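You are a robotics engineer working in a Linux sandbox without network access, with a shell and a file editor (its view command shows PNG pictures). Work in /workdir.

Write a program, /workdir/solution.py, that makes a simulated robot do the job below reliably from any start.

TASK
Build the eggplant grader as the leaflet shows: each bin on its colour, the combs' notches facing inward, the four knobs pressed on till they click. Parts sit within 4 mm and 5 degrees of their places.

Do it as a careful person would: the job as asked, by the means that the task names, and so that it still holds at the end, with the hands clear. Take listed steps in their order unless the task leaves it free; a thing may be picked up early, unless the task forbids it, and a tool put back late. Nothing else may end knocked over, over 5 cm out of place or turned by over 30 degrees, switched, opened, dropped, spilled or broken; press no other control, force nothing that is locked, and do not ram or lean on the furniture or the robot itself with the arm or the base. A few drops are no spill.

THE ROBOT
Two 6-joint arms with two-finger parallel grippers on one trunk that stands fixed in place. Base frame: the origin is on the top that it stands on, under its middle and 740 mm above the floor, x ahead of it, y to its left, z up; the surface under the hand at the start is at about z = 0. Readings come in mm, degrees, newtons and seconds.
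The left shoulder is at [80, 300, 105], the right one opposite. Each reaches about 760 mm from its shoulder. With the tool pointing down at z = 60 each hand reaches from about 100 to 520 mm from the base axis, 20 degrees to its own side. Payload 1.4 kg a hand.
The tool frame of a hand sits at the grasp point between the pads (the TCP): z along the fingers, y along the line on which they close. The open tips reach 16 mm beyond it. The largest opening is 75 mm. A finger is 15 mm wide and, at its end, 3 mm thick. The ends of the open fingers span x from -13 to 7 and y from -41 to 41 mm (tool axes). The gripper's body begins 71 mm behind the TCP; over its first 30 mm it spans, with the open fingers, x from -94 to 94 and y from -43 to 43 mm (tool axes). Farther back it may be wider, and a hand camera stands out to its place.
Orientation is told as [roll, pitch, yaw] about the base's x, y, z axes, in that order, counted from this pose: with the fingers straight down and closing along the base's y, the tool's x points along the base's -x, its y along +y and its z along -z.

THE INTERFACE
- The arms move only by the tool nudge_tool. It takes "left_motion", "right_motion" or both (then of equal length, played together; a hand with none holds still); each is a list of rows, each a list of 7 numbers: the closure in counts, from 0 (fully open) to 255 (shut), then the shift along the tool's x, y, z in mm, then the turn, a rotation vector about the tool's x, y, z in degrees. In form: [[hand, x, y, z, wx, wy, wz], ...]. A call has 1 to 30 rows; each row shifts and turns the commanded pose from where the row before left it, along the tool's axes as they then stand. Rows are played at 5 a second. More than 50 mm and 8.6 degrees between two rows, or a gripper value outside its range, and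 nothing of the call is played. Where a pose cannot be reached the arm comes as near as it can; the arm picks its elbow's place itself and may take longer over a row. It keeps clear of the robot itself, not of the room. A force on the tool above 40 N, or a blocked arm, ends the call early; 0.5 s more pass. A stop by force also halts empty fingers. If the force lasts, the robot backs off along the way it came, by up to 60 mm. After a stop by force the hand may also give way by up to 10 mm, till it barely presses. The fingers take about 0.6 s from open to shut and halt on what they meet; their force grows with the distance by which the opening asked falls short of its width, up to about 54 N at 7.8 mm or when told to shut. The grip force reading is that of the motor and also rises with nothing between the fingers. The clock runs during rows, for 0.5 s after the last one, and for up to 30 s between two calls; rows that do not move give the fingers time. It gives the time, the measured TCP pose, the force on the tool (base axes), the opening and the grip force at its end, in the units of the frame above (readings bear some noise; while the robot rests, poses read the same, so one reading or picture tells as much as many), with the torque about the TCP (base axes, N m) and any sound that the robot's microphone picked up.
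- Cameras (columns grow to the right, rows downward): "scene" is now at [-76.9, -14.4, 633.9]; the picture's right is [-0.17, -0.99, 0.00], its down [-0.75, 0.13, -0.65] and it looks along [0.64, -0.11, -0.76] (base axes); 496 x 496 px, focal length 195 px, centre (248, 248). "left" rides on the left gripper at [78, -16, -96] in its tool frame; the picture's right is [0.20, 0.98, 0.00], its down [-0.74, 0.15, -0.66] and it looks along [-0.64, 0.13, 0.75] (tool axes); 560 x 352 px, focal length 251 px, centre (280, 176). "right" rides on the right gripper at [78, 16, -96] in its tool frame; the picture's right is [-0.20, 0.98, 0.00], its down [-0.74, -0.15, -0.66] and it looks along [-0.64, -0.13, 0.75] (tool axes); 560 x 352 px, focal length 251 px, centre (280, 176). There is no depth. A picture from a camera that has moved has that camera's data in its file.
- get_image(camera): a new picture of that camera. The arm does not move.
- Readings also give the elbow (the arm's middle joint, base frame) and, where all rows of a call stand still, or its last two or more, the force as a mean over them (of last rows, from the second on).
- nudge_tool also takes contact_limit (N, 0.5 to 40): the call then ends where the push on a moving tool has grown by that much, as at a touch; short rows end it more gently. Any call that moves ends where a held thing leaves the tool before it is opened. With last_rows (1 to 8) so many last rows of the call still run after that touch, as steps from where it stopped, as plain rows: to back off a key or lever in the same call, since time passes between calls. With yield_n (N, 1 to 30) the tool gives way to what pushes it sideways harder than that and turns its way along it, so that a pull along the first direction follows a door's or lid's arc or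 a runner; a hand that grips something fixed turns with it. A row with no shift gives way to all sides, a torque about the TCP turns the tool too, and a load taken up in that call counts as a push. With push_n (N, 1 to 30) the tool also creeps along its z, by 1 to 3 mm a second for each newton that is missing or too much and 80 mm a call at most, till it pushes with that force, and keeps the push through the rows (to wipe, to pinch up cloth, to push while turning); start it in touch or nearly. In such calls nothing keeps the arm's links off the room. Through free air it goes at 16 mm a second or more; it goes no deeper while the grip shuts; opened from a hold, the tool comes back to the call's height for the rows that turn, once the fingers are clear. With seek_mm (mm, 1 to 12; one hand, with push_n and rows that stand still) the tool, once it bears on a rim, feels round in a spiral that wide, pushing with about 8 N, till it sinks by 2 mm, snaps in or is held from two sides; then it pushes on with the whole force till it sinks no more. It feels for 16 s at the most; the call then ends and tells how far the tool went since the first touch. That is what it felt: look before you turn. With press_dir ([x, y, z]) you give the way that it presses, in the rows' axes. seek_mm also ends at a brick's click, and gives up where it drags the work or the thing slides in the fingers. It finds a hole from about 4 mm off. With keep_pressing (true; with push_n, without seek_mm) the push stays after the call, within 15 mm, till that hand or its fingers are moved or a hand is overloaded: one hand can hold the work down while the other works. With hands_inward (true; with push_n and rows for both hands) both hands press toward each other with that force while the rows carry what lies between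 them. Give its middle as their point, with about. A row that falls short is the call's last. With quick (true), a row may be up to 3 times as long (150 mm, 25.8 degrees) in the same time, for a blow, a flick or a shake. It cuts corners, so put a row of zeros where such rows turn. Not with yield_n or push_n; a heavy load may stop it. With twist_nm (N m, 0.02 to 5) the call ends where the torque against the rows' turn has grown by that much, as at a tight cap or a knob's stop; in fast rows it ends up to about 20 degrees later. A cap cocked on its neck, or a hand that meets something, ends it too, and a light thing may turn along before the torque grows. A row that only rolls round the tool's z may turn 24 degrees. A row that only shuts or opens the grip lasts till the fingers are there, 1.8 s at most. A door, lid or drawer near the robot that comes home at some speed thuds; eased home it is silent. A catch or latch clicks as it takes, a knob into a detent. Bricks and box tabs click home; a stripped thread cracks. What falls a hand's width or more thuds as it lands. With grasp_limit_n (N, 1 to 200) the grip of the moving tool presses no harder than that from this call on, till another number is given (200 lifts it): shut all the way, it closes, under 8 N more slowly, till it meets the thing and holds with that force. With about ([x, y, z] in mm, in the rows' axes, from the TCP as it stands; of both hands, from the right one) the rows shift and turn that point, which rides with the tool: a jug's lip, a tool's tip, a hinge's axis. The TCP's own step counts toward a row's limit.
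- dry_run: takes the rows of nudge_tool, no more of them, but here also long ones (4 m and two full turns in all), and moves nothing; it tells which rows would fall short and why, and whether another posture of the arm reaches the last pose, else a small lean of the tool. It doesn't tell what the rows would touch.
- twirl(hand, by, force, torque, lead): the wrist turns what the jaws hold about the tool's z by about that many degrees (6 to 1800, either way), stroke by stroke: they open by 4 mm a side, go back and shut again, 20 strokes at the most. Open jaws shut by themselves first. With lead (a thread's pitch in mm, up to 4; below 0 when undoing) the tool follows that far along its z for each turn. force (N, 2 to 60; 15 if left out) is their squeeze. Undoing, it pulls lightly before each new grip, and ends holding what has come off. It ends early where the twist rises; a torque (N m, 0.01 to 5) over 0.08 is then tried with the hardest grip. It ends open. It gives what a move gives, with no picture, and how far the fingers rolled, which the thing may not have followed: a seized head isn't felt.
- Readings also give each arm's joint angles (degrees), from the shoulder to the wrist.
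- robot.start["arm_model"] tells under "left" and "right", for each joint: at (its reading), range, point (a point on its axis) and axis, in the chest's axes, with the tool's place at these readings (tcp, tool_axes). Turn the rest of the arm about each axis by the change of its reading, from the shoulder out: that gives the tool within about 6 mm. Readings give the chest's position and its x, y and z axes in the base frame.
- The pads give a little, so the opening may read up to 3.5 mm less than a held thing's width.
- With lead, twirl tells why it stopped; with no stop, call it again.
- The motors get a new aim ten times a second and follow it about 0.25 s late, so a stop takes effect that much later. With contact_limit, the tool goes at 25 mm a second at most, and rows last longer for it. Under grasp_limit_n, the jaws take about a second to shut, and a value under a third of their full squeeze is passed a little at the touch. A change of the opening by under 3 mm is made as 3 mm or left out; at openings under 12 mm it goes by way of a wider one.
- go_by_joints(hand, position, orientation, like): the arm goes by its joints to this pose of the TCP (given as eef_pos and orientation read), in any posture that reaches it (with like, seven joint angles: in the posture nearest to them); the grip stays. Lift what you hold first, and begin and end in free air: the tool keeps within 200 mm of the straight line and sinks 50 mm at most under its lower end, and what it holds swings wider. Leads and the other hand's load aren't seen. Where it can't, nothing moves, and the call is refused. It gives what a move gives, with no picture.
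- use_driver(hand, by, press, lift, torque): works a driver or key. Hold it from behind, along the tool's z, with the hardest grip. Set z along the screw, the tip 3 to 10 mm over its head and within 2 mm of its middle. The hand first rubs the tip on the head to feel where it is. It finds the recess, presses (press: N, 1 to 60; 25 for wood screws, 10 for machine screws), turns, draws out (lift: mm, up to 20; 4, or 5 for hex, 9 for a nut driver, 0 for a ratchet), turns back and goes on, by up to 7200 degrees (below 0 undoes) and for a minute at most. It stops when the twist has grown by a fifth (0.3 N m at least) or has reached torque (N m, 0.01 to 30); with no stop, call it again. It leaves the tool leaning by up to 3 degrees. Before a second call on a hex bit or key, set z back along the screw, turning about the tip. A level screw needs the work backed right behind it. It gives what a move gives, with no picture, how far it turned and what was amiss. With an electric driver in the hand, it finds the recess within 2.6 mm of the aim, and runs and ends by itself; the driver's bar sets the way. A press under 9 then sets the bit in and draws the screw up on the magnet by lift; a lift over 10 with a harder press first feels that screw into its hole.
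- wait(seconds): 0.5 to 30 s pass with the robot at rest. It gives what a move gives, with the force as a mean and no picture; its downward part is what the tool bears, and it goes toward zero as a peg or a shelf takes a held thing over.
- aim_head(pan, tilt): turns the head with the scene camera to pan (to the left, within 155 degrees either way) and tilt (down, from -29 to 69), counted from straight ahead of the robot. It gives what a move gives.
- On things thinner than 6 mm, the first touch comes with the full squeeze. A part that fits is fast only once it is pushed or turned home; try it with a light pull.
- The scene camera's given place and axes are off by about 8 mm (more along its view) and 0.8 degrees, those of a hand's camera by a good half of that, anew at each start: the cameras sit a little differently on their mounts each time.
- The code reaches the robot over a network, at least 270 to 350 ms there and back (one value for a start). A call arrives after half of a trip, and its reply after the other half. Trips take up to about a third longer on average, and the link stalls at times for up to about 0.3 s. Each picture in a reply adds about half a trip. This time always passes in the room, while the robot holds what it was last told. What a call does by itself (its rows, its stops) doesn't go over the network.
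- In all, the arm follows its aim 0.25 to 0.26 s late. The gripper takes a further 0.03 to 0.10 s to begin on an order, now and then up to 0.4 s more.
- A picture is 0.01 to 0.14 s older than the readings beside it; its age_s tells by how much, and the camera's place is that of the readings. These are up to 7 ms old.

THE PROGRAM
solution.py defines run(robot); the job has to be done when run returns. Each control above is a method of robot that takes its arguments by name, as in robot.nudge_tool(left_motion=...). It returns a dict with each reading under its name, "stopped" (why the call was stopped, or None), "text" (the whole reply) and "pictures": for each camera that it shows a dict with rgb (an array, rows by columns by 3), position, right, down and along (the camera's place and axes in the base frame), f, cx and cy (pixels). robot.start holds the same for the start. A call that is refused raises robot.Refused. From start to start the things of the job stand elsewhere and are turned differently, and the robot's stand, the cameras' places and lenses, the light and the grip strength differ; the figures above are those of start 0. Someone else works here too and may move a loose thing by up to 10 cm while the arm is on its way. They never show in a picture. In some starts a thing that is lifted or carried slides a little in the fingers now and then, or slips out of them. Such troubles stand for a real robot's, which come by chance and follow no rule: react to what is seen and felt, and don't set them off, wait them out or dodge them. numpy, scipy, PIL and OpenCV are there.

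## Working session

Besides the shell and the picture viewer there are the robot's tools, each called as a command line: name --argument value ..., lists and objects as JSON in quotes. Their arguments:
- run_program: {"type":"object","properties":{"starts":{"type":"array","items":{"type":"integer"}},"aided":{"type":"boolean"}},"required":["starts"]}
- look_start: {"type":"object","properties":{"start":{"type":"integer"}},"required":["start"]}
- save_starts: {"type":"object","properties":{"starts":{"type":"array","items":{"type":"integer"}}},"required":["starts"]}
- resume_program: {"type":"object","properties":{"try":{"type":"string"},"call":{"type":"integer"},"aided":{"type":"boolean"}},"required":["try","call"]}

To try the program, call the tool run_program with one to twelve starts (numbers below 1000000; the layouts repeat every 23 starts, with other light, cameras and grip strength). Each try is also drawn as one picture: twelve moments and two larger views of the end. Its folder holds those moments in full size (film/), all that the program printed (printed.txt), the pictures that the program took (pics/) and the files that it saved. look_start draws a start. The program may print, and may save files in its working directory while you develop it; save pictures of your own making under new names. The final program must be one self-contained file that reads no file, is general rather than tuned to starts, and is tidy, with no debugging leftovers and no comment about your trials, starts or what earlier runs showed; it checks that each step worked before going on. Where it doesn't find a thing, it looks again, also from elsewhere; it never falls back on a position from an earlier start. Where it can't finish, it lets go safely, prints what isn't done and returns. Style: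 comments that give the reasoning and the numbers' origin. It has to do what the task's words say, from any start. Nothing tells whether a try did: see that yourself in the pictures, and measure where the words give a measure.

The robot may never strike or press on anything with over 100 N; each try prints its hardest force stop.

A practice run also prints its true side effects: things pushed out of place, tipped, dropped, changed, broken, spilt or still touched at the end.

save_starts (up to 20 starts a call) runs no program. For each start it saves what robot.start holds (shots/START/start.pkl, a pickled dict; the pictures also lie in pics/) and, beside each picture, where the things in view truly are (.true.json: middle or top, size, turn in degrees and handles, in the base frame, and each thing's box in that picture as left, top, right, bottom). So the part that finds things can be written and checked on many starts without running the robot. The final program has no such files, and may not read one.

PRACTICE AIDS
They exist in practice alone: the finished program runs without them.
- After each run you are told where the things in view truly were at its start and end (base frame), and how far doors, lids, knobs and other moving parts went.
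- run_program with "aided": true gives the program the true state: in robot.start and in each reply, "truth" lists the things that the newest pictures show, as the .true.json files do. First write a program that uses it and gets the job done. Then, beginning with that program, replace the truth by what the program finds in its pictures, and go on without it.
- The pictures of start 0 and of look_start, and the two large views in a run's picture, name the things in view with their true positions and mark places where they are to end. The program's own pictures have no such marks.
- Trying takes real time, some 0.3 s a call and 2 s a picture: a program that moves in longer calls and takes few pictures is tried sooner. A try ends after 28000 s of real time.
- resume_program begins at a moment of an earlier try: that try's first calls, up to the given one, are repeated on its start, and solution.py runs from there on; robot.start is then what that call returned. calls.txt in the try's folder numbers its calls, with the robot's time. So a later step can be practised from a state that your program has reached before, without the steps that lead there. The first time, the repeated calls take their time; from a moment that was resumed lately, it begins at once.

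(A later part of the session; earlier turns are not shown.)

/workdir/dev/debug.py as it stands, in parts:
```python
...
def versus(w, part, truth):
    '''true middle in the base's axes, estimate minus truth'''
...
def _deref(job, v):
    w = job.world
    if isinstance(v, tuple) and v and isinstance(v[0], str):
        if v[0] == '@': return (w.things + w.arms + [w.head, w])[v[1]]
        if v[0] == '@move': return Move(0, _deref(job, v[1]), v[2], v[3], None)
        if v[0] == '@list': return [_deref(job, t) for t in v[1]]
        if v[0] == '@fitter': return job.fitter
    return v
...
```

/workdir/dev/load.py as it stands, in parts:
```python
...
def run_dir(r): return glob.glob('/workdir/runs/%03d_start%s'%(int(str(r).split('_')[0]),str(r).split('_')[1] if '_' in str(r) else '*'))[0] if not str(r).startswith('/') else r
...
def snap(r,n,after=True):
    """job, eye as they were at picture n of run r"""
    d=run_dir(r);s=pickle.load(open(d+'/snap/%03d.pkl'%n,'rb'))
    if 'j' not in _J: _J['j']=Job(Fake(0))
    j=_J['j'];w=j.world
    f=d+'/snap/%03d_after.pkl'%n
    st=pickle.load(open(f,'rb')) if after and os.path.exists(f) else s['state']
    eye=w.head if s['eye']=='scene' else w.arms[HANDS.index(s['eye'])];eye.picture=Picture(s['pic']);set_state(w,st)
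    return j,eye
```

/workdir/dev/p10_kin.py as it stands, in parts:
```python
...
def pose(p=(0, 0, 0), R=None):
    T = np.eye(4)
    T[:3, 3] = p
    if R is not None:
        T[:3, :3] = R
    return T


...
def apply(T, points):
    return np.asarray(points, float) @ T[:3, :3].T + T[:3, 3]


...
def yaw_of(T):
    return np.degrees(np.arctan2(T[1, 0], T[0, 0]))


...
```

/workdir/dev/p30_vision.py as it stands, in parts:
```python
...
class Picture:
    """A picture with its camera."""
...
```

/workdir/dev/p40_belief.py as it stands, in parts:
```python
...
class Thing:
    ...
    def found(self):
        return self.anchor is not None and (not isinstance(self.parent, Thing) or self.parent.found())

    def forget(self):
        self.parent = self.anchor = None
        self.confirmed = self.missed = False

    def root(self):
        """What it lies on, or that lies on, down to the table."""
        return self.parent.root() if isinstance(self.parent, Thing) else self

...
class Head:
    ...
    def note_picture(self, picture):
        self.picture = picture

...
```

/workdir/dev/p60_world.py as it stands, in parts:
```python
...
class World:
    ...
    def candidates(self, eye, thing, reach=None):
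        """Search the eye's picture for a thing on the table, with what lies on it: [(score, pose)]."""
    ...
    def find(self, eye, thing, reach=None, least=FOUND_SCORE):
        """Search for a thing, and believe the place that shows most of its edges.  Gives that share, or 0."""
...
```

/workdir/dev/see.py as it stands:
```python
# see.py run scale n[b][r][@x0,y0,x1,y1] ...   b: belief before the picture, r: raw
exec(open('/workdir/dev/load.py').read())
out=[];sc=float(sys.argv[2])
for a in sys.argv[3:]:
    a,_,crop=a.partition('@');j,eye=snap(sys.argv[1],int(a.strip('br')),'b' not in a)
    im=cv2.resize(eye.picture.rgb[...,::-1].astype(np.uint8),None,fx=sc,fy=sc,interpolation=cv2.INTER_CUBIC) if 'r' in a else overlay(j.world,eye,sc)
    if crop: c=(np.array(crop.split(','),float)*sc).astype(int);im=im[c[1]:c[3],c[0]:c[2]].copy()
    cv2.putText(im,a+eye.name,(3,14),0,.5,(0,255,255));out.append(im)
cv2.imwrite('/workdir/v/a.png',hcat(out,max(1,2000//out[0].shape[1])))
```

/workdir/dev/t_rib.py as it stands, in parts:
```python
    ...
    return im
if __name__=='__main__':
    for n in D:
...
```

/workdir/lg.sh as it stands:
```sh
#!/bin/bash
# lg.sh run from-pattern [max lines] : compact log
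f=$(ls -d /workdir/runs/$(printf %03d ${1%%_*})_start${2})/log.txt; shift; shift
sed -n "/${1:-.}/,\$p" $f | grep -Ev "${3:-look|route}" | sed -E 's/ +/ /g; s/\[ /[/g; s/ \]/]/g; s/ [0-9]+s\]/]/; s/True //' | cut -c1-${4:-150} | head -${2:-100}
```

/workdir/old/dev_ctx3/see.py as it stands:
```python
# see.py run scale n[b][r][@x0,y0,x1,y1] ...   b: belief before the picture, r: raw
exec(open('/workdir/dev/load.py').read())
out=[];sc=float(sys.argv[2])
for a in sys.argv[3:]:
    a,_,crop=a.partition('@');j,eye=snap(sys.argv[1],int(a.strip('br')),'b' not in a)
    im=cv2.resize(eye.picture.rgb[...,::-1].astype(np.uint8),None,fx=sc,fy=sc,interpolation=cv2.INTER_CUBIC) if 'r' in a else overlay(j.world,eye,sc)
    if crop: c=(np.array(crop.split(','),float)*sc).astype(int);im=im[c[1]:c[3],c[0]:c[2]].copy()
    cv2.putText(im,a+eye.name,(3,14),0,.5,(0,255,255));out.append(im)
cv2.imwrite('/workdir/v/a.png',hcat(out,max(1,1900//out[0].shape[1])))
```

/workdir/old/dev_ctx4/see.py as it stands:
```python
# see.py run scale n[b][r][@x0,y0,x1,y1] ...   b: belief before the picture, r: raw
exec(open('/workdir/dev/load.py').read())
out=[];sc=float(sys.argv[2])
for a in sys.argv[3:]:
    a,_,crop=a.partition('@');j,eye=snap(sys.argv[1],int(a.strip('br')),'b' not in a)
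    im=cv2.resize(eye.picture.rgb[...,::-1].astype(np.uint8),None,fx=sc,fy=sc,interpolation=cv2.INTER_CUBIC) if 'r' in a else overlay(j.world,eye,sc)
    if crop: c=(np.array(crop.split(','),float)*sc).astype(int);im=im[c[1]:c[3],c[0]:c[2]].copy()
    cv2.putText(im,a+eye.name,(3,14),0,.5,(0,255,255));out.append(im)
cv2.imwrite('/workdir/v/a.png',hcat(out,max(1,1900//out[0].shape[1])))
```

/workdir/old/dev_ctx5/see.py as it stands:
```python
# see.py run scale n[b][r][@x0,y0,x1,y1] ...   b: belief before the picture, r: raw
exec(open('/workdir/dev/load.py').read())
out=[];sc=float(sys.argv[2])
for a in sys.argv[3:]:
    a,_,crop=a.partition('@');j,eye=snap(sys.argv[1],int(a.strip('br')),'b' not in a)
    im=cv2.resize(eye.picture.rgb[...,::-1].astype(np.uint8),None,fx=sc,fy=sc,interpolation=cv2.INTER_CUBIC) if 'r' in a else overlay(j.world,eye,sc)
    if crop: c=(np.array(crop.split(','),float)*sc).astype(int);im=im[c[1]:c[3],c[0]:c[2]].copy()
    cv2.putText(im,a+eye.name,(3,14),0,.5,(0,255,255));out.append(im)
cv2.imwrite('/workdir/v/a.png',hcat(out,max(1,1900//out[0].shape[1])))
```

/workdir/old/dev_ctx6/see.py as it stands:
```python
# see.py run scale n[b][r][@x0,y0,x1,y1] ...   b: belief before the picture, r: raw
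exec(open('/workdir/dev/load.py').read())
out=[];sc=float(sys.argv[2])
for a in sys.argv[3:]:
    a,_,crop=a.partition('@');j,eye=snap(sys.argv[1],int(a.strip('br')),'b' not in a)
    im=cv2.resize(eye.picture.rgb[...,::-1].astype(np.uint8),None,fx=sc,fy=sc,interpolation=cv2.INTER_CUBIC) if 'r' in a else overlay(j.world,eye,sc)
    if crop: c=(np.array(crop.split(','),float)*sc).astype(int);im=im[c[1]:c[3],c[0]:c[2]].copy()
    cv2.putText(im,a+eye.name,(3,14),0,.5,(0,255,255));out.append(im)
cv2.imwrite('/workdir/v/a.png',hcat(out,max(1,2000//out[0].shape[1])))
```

View /workdir/v/a.png

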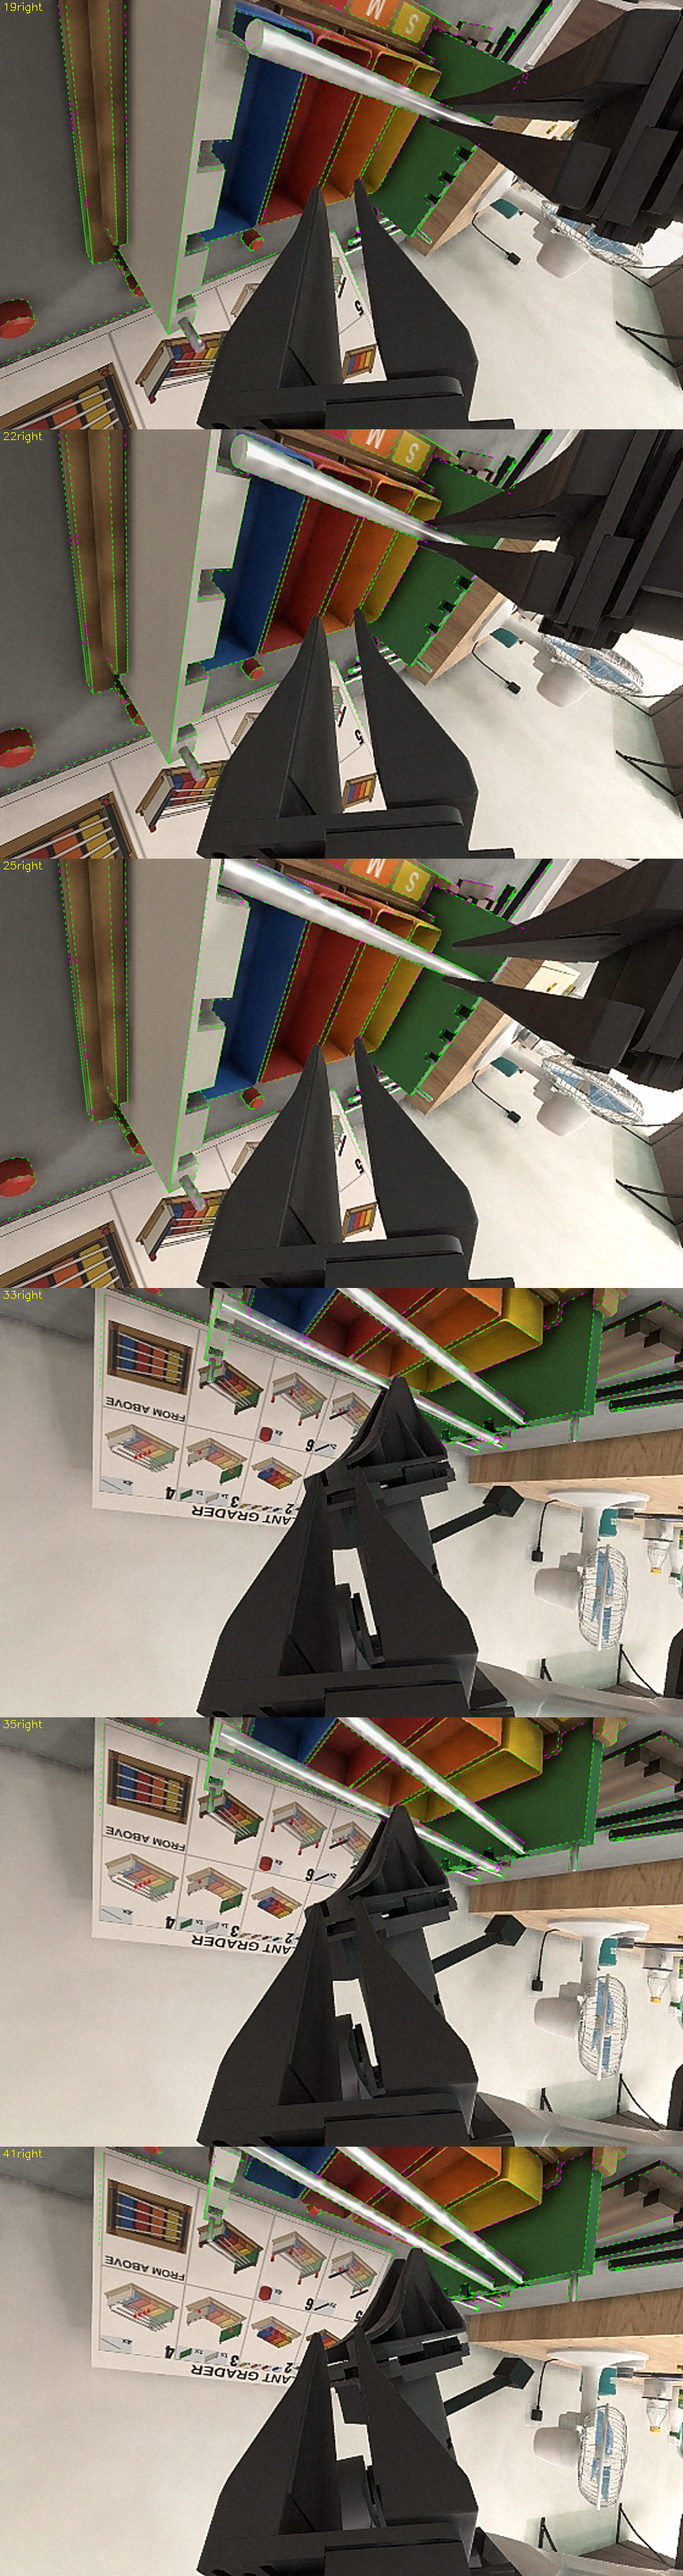

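```bash
cd /workdir; rm v/a.png; python3 dev/see.py 24_3 1.0 1 2 3 27 31 39; python3 -c "
import cv2;print(cv2.imread('/workdir/v/a.png').shape)"
```

```text
(992, 2240, 3)
```

View /workdir/v/a.png

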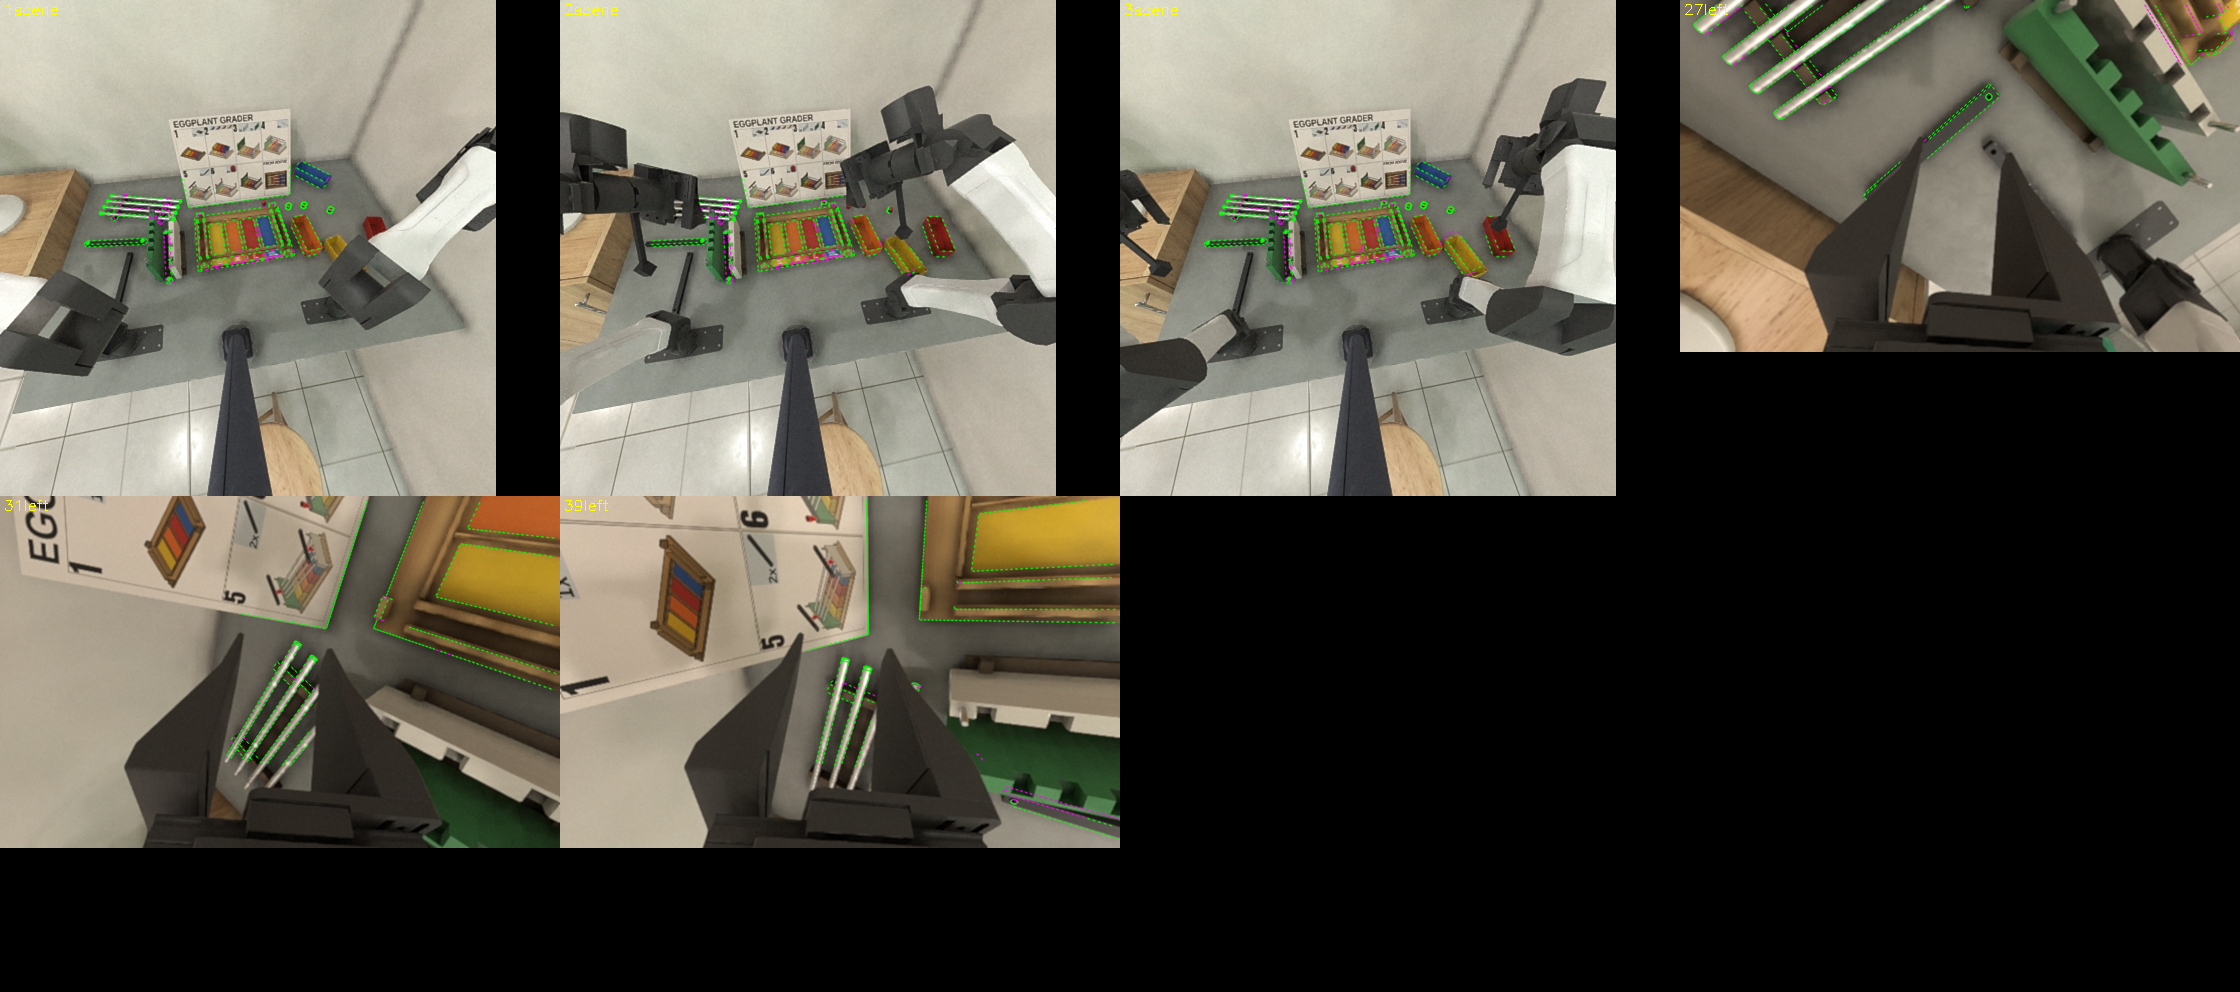

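```bash
cd /workdir; cat > dev/t_hold.py <<'EOF'
exec(open('/workdir/dev/load.py').read())
for n in (1,2,3,27,39):
    j,eye=snap('24_3',n);w=j.world;h=w.things[6]
    for k in j.keepers: k.forget()
    c=w.candidates(eye,h)
    print(n,[('%.2f'%s,T[:2,3].round(),round(yaw_of(T))) for s,T in c[:3]], w.find(eye,h,least=0.3), h.found() and (h.pose()[:2,3],yaw_of(h.pose())))
EOF
python3 dev/t_hold.py; python3 dev/see.py 24_3 5 1r@130,195,210,295 3r@130,195,210,295; cat dev/t_find.py | head -30
```

```text
1 [('0.56', array([324., 180.]), -91), ('0.47', array([236., 168.]), -75), ('0.46', array([312., 184.]), -86)] 0.8017483775905017 (array([330.99, 182.7 ]), np.float64(-87.81838407413196))
2 [('0.59', array([324., 180.]), -91), ('0.54', array([308., 184.]), -83), ('0.45', array([336., 184.]), -91)] 0.813306181343367 (array([331.45, 182.59]), np.float64(-87.7328740090999))
3 [('0.58', array([324., 180.]), -91), ('0.48', array([308., 184.]), -83), ('0.47', array([236., 168.]), -75)] 0.8018584384048951 (array([331.34, 182.5 ]), np.float64(-87.79475904871961))
27 [('0.61', array([332., 184.]), -86), ('0.58', array([320., 180.]), -91), ('0.48', array([400., 204.]), -75)] 0.7880493410599525 (array([328.81, 186.41]), np.float64(-88.16287112078707))
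39 [('0.41', array([296., 188.]), -89), ('0.39', array([308., 272.]), -130), ('0.37', array([404., 192.]), -83)] 0.0 False
exec(open('dev/load.py').read())
def make(w):
    def add(*a,**k):
        t=Thing(w.belief,*a,**k);w.things.append(t);return t
    add('leaflet',leaflet_shape(),6,360);add('base',base_shape(),6,360)
    for c in CELLS: add(c,bin_shape(c),5)
    r=add('rack',rack_shape(),3)
    for x in RACK_SLOTS: add('rod',rod_shape(),3).put(r,pose((x,0,RACK_HEIGHT)),[.7,2,.2,.1,.1,.3])
    h=add('holder',holder_shape(),4,360)
    add('green',comb_shape('green'),4).put(h,flat(-27,0,0,8),[.8,2,.2,.2,.3,.4]);add('white',comb_shape('white'),4).put(h,flat(27,0,180,8),[.8,2,.2,.2,.3,.4])
    for k in range(2): add('keeper',keeper_shape(),3.5)
    for k in range(4): add('knob',knob_shape(),2.5,1)
out=[]
for s in map(int,sys.argv[1:]):
    w=World(Fake(s));make(w);T=truth(s);t0=time.time();line=[]
    for t in w.things:
        if t.parent: continue
        c=w.candidates(w.head,t);ok=w.find(w.head,t)
        p=t.pose() if ok else c[0][1]
        if t.name=='holder' and ok: p=w.things[12].pose()
        if t.name=='rack' and ok: p=w.things[8].pose()
        d=min(np.hypot(*(np.array(u['centre'][:2])-p[:2,3])) for u in T)
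        line.append('%s%s %.2f/%.2f d%.0f'%('' if ok else '!',t.name[:4],c[0][0],c[1][0],d))
    print(s,'%.0fs'%(time.time()-t0),' '.join(line),flush=True)
    out.append(overlay(w,w.head,2,s==0)[200:800,60:960])
cv2.imwrite('v/a.png',hcat(out[:6],2))
```

View /workdir/v/a.png

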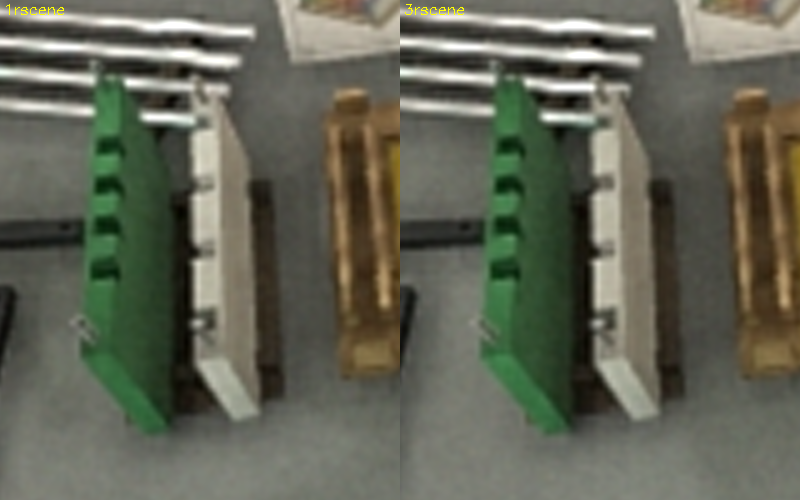

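```bash
cd /workdir; grep -n "INSTALL rod" runs/024_start2/log.txt; ./lg.sh 24 2 "^\[4[4-9].*INSTALL rod" 60 "route| go " 140
```

```text
419:[331 p109 551s] INSTALL rod [583.  231.4  17.8] -> [250.4 -95.5  97.3]
473:[371 p121 623s] INSTALL rod [613.6 226.6  17.8] -> [291.  -98.7  97.4]
526:[408 p133 691s] INSTALL rod [552.2 235.6  17.9] -> [ 331.6 -101.6   97.2]
592:[454 p148 780s] INSTALL rod [644.7 222.9  17.1] -> [ 372.1 -105.9   97.2]
[454 p148] INSTALL rod [644.7 222.9 17.1] -> [372.1 -105.9 97.2]
[454 p148] move left cost 1.0 direct lean 42 grasp [0. 0. 0.] lean 27
[458 p149] TRUE [-1.5 20.9 98.] z[78.0, 117.0] tilt 85 | est-true [0. 0.3 -0.3] z 80.0 115.4
[458 p149] look left base rodrest rod keeperb knob 
[460 p150] TRUE [-1.5 20.9 98.] z[78.0, 117.0] tilt 85 | est-true [0. 0.3 -0.3] z 80.0 115.4
[460 p150] look left base rodrest rod 
[465 p150] held width 8.8 [1. 0.3 -0.5 -0.1 -0.1 -0.1]
[467 p151] TRUE [-346.3 307.6 47.] z[41.0, 53.0] tilt 90 | est-true [-2.1 3. -1.] z 38.9 53.0
[467 p151] look left base rodrest rod knob 
[469 p152] TRUE [2.5 64.3 150.] z[134.0, 167.0] tilt 94 | est-true [-3.6 -0.3 0.6] z 135.3 166.0
[469 p152] look left leaflet base orangeb redbin bluebin whiteco rod rod rod rod 
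[471 p153] TRUE [2.5 64.3 150.] z[134.0, 167.0] tilt 94 | est-true [0. -1.4 0.8] z 137.6 164.1
[471 p153] look right leaflet base yellowb orangeb redbin bluebin greenco whiteco rodrest rod rod rod rod knob knob 
[473 p154] TRUE [3.7 62.4 118.] z[102.0, 135.0] tilt 94 | est-true [-0.7 -0.5 0.2] z 104.7 131.6
[473 p154] look left leaflet base orangeb redbin bluebin whiteco rod rod rod rod 
[474 p155] TRUE [3.7 62.4 118.] z[102.0, 135.0] tilt 94 | est-true [-0.2 -0.4 0.1] z 104.4 131.9
[474 p155] look right leaflet base yellowb orangeb redbin bluebin greenco whiteco rodrest rod rod rod rod knob knob 
[476 p156] TRUE [4.7 61.5 115.] z[100.0, 130.0] tilt 93 | est-true [-0.4 -0.5 0.4] z 103.0 127.8
[476 p156] look right leaflet base yellowb orangeb redbin bluebin greenco whiteco rodrest rod rod rod rod knob knob 
[476 p156] hover 0 aim [0. 4.5 14.4] is [0.1 3.2 13.8 -0.3 3.8 21.9]
[478 p157] TRUE [4.7 61.5 107.] z[91.0, 123.0] tilt 94 | est-true [0. 1.2 3.2] z 98.2 122.3
[478 p157] look right leaflet base yellowb orangeb redbin bluebin greenco whiteco rodrest rod rod rod rod knob knob 
[478 p157] ENDS IN 1 [-1.4 4. 8.3 -1.9 4.6 17.]
[481 p158] TRUE [-3.3 60.9 100.] z[82.0, 118.0] tilt 94 | est-true [0.6 0.4 3.8] z 90.5 117.2
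[481 p158] look right leaflet base yellowb orangeb redbin bluebin greenco whiteco rodrest rod rod rod rod knob knob 
[481 p158] ENDS IN 2 [-1.3 -2.3 3.1 -0.7 -1.8 9.3]
[487 p159] TRUE [-0.3 62.1 97.] z[78.0, 117.0] tilt 95 | est-true [0.3 -1.2 3.] z 86.5 113.6
[487 p159] look left leaflet base orangeb redbin bluebin whiteco rod rod rod rod 
[488 p160] TRUE [-0.3 62.1 97.] z[78.0, 117.0] tilt 95 | est-true [0.6 -1.5 4.3] z 87.0 115.6
[488 p160] look right leaflet base yellowb orangeb redbin bluebin greenco whiteco rodrest rod rod rod rod knob knob 
[489 p160] SITS rod False [-0.5 -0.7 1.4 0.5 -0.3 5.9]
[489 p160] move right cost 0.2 direct lean 15 grasp [0. 0. 0.] lean 16
[493 p161] TRUE [-0.3 62.1 97.] z[78.0, 117.0] tilt 95 | est-true [0.6 -1.5 4.3] z 86.9 115.7
[493 p161] look right leaflet base yellowb orangeb redbin greenco rodrest rod rod rod rod knob 
[495 p162] TRUE [-0.3 62.1 97.] z[78.0, 117.0] tilt 95 | est-true [0.5 -1.5 4.3] z 86.9 115.6
[495 p162] look right leaflet base yellowb orangeb redbin greenco rodrest rod rod rod rod knob 
[498 p162] held width 8.8 [-0. -0.7 -1.1 0.2 -0. 0.5]
[500 p163] TRUE [0.9 59.2 147.] z[127.0, 166.0] tilt 95 | est-true [0.4 -0.9 2.7] z 134.8 164.6
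[500 p163] look right leaflet yellowb orangeb redbin greenco rodrest rod rod rod rod knob 
[502 p164] TRUE [-0.1 59.1 154.] z[134.0, 175.0] tilt 95 | est-true [0.7 -0.3 3.1] z 140.9 173.3
[502 p164] look right leaflet yellowb orangeb redbin greenco rodrest rod rod rod rod knob 
[505 p165] TRUE [-0.2 60.1 155.] z[134.0, 175.0] tilt 95 | est-true [-0.6 -1.4 2.7] z 136.6 178.8
[505 p165] look left base yellowb orangeb redbin bluebin greenco whiteco rod rod rod rod knob 
[507 p166] TRUE [-2.3 62. 121.] z[100.0, 142.0] tilt 96 | est-true [-2. -0.7 3.7] z 103.1 146.3
[507 p166] look right leaflet base yellowb orangeb redbin greenco rodrest rod rod rod rod knob 
[508 p167] TRUE [-2.3 62. 121.] z[100.0, 142.0] tilt 96 | est-true [-2.2 -0.7 3.4] z 103.1 145.8
[508 p167] look left base yellowb orangeb redbin bluebin greenco whiteco rod rod rod rod knob 
[510 p168] TRUE [-1.3 62.1 113.] z[92.0, 134.0] tilt 96 | est-true [-2.5 -2. 2.8] z 94.6 136.9
[510 p168] look left base yellowb orangeb redbin bluebin greenco whiteco rod rod rod rod knob 
[510 p168] hover 0 aim [0. 4.5 14.4] is [0.2 5.1 13.7 -0.2 4.2 22.7]
[512 p169] TRUE [-1.3 61.1 105.] z[84.0, 126.0] tilt 96 | est-true [1.6 -0.4 3.2] z 81.7 134.7
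[512 p169] look left base yellowb orangeb redbin bluebin greenco whiteco rod rod rod rod knob 
[512 p169] ENDS IN 1 [0.7 1.5 0.8 -0.1 -0.9 20.4]
[515 p170] TRUE [1.7 61.3 101.] z[86.0, 117.0] tilt 94 | est-true [1. -1.5 3.8] z 78.6 131.0
[515 p170] look left base yellowb orangeb redbin bluebin greenco whiteco rod rod rod rod knob 
[515 p170] ENDS IN 1 [0.2 -2.3 -2.4 -2.3 -4.7 16.8]
[518 p171] TRUE [-0.2 60.1 102.] z[86.0, 117.0] tilt 93 | est-true [0.7 -0.9 3.7] z 80.9 130.6
[518 p171] look left base yellowb orangeb redbin bluebin greenco whiteco rod rod rod rod knob 
[518 p171] ENDS IN 1 [-0.5 -0.5 -0.1 -2. -2.4 16.3]
[521 p172] TRUE [0.7 61.2 100.] z[83.0, 117.0] tilt 94 | est-true [1.7 -1. 4.7] z 79.5 129.9
```

```bash
cd /workdir; python3 dev/see.py 24_2 1.7 156 158 168 170
```

```text
(no output)
```

View /workdir/v/a.png

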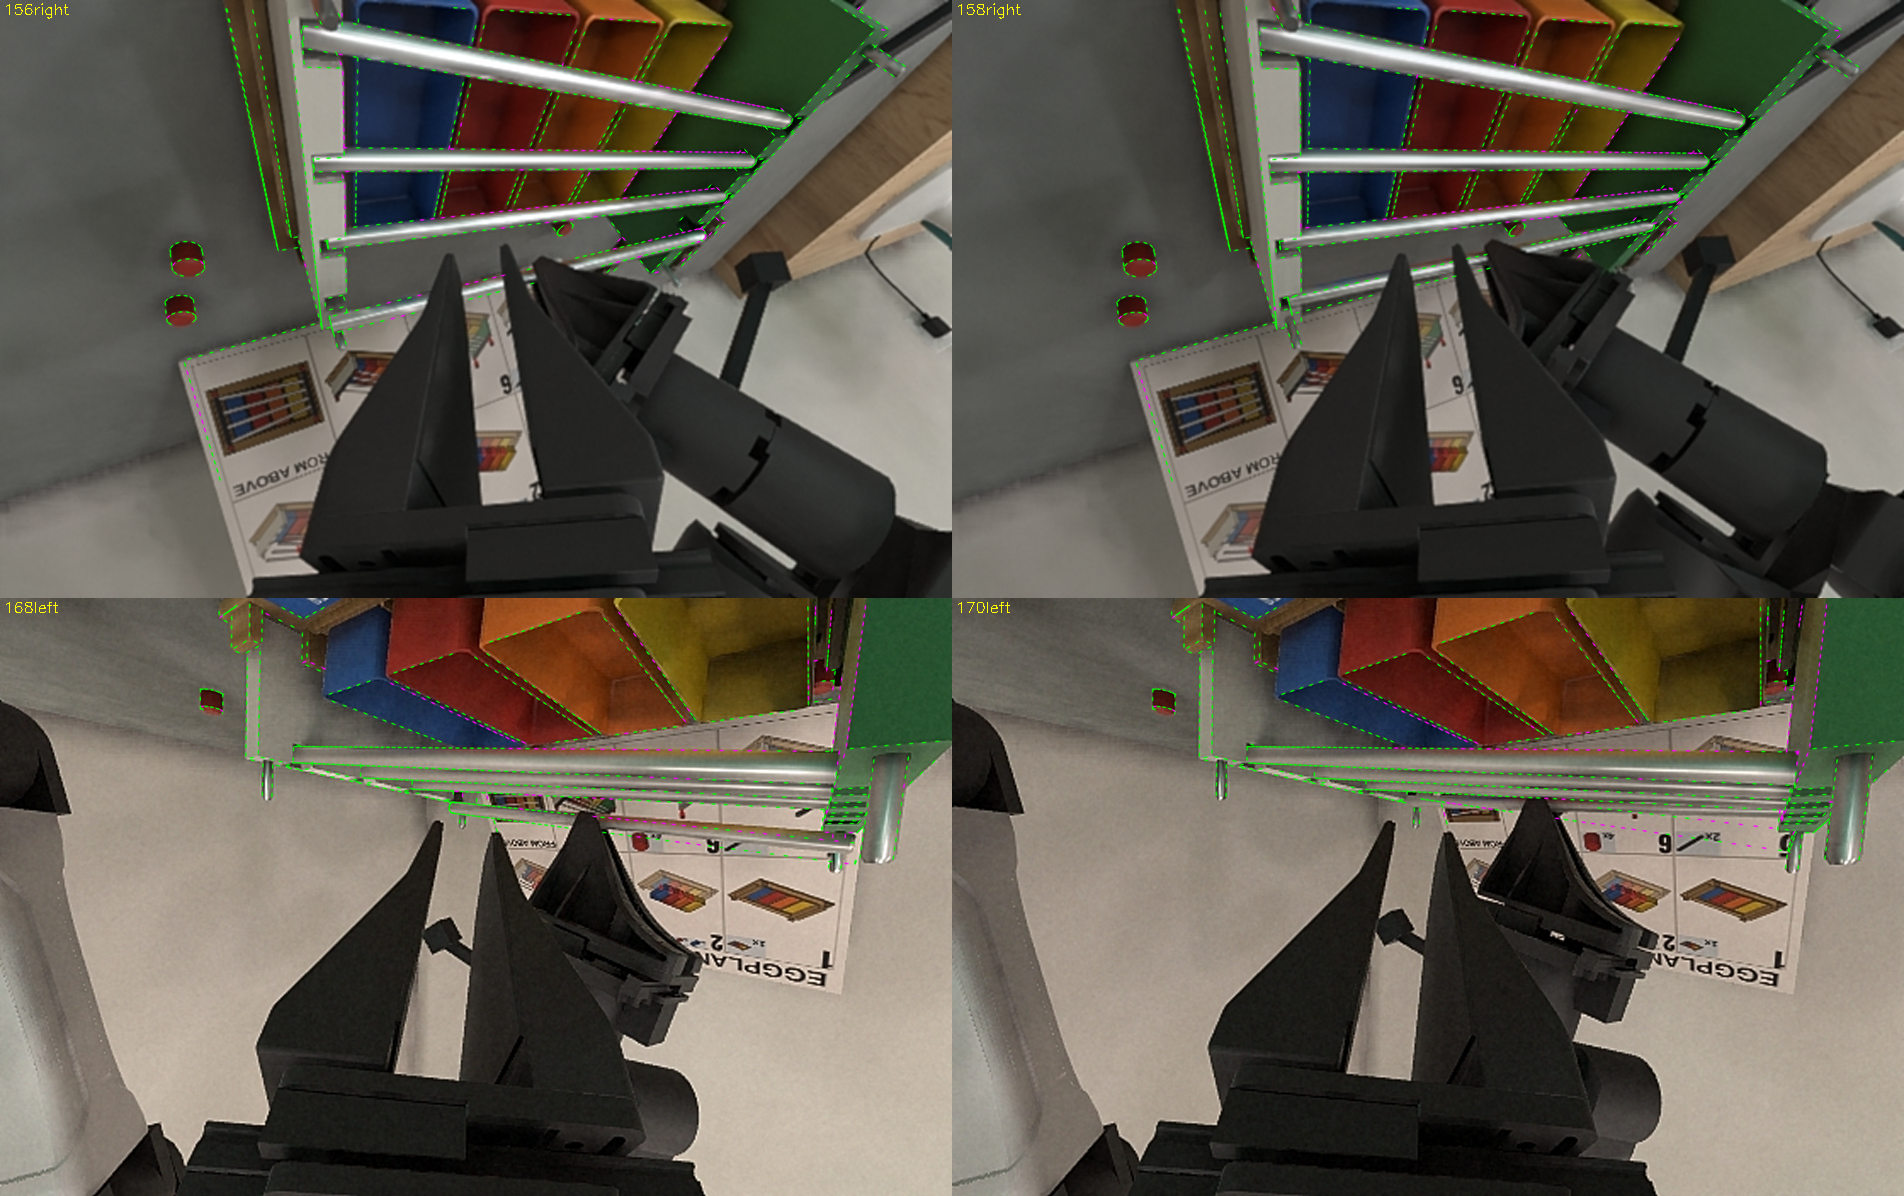

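```bash
cd /workdir; sed -n 1,20p dev/p20_shapes.py; grep -n "def outline" -A22 dev/p20_shapes.py; cat > dev/replay.py <<'EOF'
# python3 dev/replay.py RUN from_snap to_snap [-v] : replay the belief's events with the present code; errors of the part at work
exec(open('/workdir/dev/load.py').read())
def error_of(w, part, truth):
    v = versus(w, part, truth)
    return None if not v else np.array(v.split('est-true')[1].split(']')[0].strip(' [').split(), float)
def replay(r, first, last, show=None):
    d = run_dir(r); ev = pickle.load(open(d + '/events.pkl', 'rb')); j, eye = snap(r, first); w = j.world
    k = max(i for i, e in enumerate(ev) if e['n'] == first and e['name'] in ('study', 'snap', 'find', 'verify', 'align') or e['n'] < first) + 1
    part = None; out = []
    for n in range(1, 6): versus(w, w.things[2], pickle.load(open(d + '/snap/%03d.pkl' % n, 'rb'))['truth'])
    for e in ev[k:]:
        if e['n'] > last or e['n'] == last and e['name'] == 'snap': break
        args = [_deref(j, v) for v in e['args']]; kw = {n: _deref(j, v) for n, v in e['kw'].items()}
        for a, h in zip(w.arms, e['held']): a.held = _deref(j, h)
        w.at_work = [_deref(j, t) for t in e['at_work']]
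        if e['name'] == 'snap':
            s = pickle.load(open(d + '/snap/%03d.pkl' % (e['n'] + 1), 'rb')); args[1].note_picture(Picture(s['pic'])); continue
        if e['name'] == 'note': args[1] = dict(args[1], text='')
        if e['name'] == 'loosen' and np.array_equal(args[1], [1, .1, 1, .2, 1, .2]) and 'PIVOT' in globals():
            args[0].parent.loosen_grip(PIVOT); continue
        getattr(args[0], e['name'])(*args[1:], **kw)
        if e['name'] == 'study' and w.at_work:
            part = w.at_work[0]; err = error_of(w, part, s['truth'])
            if err is not None and (part.parent in w.arms or part.root() is j.base):
                out.append((e['n'], part.name, err))
                if show: print(e['n'], args[1].name[0], part.name, err, 'ends z', apply(part.pose(), [(0, part.shape.low[1], 0), (0, part.shape.high[1], 0)])[:, 2], 'MISSED' * part.missed)
    return out
def summary(out):
    for name in dict.fromkeys(n.split()[-1] for _, n, _ in out):
        E = np.array([e for _, n, e in out if n.split()[-1] == name])
        print('  %-5s n%3d mean %s rms %s max %s' % (name, len(E), E.mean(0), np.sqrt((E ** 2).mean(0)), np.abs(E).max(0)))
if __name__ == '__main__' and sys.argv[0].endswith('replay.py'):
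    summary(replay(sys.argv[1], int(sys.argv[2]), int(sys.argv[3]), '-v' in sys.argv))
EOF
time python3 dev/replay.py 24_2 148 172 -v
```

```text
# ---------------------------------------------------------------------------
# Shapes: convex solids that hide and collide, and edges to find in pictures
# ---------------------------------------------------------------------------

MAX_PLANES = 12
PAINTS = ("table", "wood", "yellow", "orange", "red", "blue", "green", "white", "black",
          "steel", "brown", "robot")
PAINT = {name: i for i, name in enumerate(PAINTS)}
LOOK_ALIKE = {"steel": "white", "brown": "black", "robot": "black"}
TONE = np.array([PAINT[LOOK_ALIKE.get(name, name)] for name in PAINTS])


def hull_planes(corners):
    """Outward planes (n, d; n.x + d <= 0 inside) of a convex solid."""
    planes = ConvexHull(corners).equations
    same = np.abs(planes[:, None] - planes[None]).max(-1) < 1e-5
    return planes[~np.tril(same, -1).any(1)]

104:    def outline(self, eye):
105-        """All edges as seen from eye (in the shape's axes), as an array (n, 2, 3)."""
106-        edges = list(self.edges)
107-        for a, b, wall in np.array(self.rims, float):
108-            edges.append(np.array([a, b]) - wall * (np.dot(eye - a, wall) > 0))
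109-        for a, b, radius in self.rounds:
110-            axis = unit(b - a)
111-            to_eye = eye - a - axis * np.dot(eye - a, axis)
112-            c = min(radius / max(np.linalg.norm(to_eye), 1e-6), 1.0)
113-            to_eye = unit(to_eye)
114-            for side in (-1, 1):
115-                off = radius * (c * to_eye + side * np.sqrt(1 - c * c) * np.cross(axis, to_eye))
116-                edges.append((a + off, b + off))
117-        return np.array(edges).reshape(-1, 2, 3)
118-
119-    def distance(self, points, enough):
120-        """How far points are from the shape at least; beyond enough, just from its bounding box."""
121-        far = np.linalg.norm(np.maximum(np.maximum(self.low - points, points - self.high), 0), axis=-1)
122-        near = far < enough
123-        if near.any():
124-            planes = self.planes.reshape(-1, 4).astype(np.float32)
125-            heights = points[near].astype(np.float32) @ planes[:, :3].T + planes[:, 3]
126-            exact = heights.reshape(len(heights), -1, MAX_PLANES).max(2).min(1)Traceback (most recent call last):
  File "/workdir/dev/replay.py", line 33, in <module>
    summary(replay(sys.argv[1], int(sys.argv[2]), int(sys.argv[3]), '-v' in sys.argv))
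            ~~~~~~^^^^^^^^^^^^^^^^^^^^^^^^^^^^^^^^^^^^^^^^^^^^^^^^^^^^^^^^^^^^^^^^^^^
  File "/workdir/dev/replay.py", line 23, in replay
    part = w.at_work[0]; err = error_of(w, part, s['truth'])
                                                 ^
UnboundLocalError: cannot access local variable 's' where it is not associated with a value

real	0m2.185s
user	0m3.491s
sys	0m0.203s
```

```bash
cd /workdir; sed -i "s/('study', 'snap', 'find', 'verify', 'align')/('study', 'find', 'verify', 'align')/" dev/replay.py; time python3 dev/replay.py 24_2 148 172 -v
```

```text
151 l rod [-2.06  2.97 -1.03] ends z [46.87 44.67] 
152 l rod [-3.56 -0.32  0.64] ends z [161.26 139.56] 
153 r rod [ 0.03 -1.39  0.83] ends z [159.34 141.85] 
154 l rod [-0.67 -0.48  0.18] ends z [126.92 108.96] 
155 r rod [-0.21 -0.4   0.14] ends z [127.18 108.62] 
156 r rod [-0.41 -0.46  0.43] ends z [123.1  107.29] 
157 r rod [0.02 1.19 3.24] ends z [117.61 102.4 ] 
158 r rod [0.64 0.43 3.84] ends z [112.46  94.78] 
159 l rod [ 0.3  -1.23  3.01] ends z [108.84  90.73] 
160 r rod [ 0.61 -1.45  4.28] ends z [110.83  91.27] 
161 r rod [ 0.6  -1.46  4.3 ] ends z [110.94  91.22] 
162 r rod [ 0.48 -1.46  4.25] ends z [110.87  91.18] 
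163 r rod [ 0.44 -0.88  2.66] ends z [159.86 139.03] 
164 r rod [ 0.74 -0.31  3.1 ] ends z [168.62 145.13] 
165 l rod [-0.64 -1.42  2.71] ends z [174.14 140.85] 
166 r rod [-1.97 -0.71  3.71] ends z [141.65 107.34] 
167 l rod [-2.24 -0.67  3.42] ends z [141.09 107.31] 
168 l rod [-2.5  -2.04  2.78] ends z [132.3   98.82] 
169 l rod [ 1.55 -0.37  3.23] ends z [130.11  85.91] 
170 l rod [ 0.97 -1.53  3.8 ] ends z [126.35  82.79] 
171 l rod [ 0.72 -0.93  3.72] ends z [125.89  85.1 ] 
172 l rod [ 1.73 -1.05  4.68] ends z [125.23  83.66] 
  rod   n 22 mean [-0.25 -0.63  2.63] rms [1.38 1.23 3.09] max [3.56 2.97 4.68]
real	0m14.427s
user	0m25.334s
sys	0m0.296s
```

```bash
cd /workdir; python3 dev/see.py 24_2 4 157r@180,115,430,205 157@180,115,430,205 158r@180,115,430,205 158@180,115,430,205
```

```text
(no output)
```

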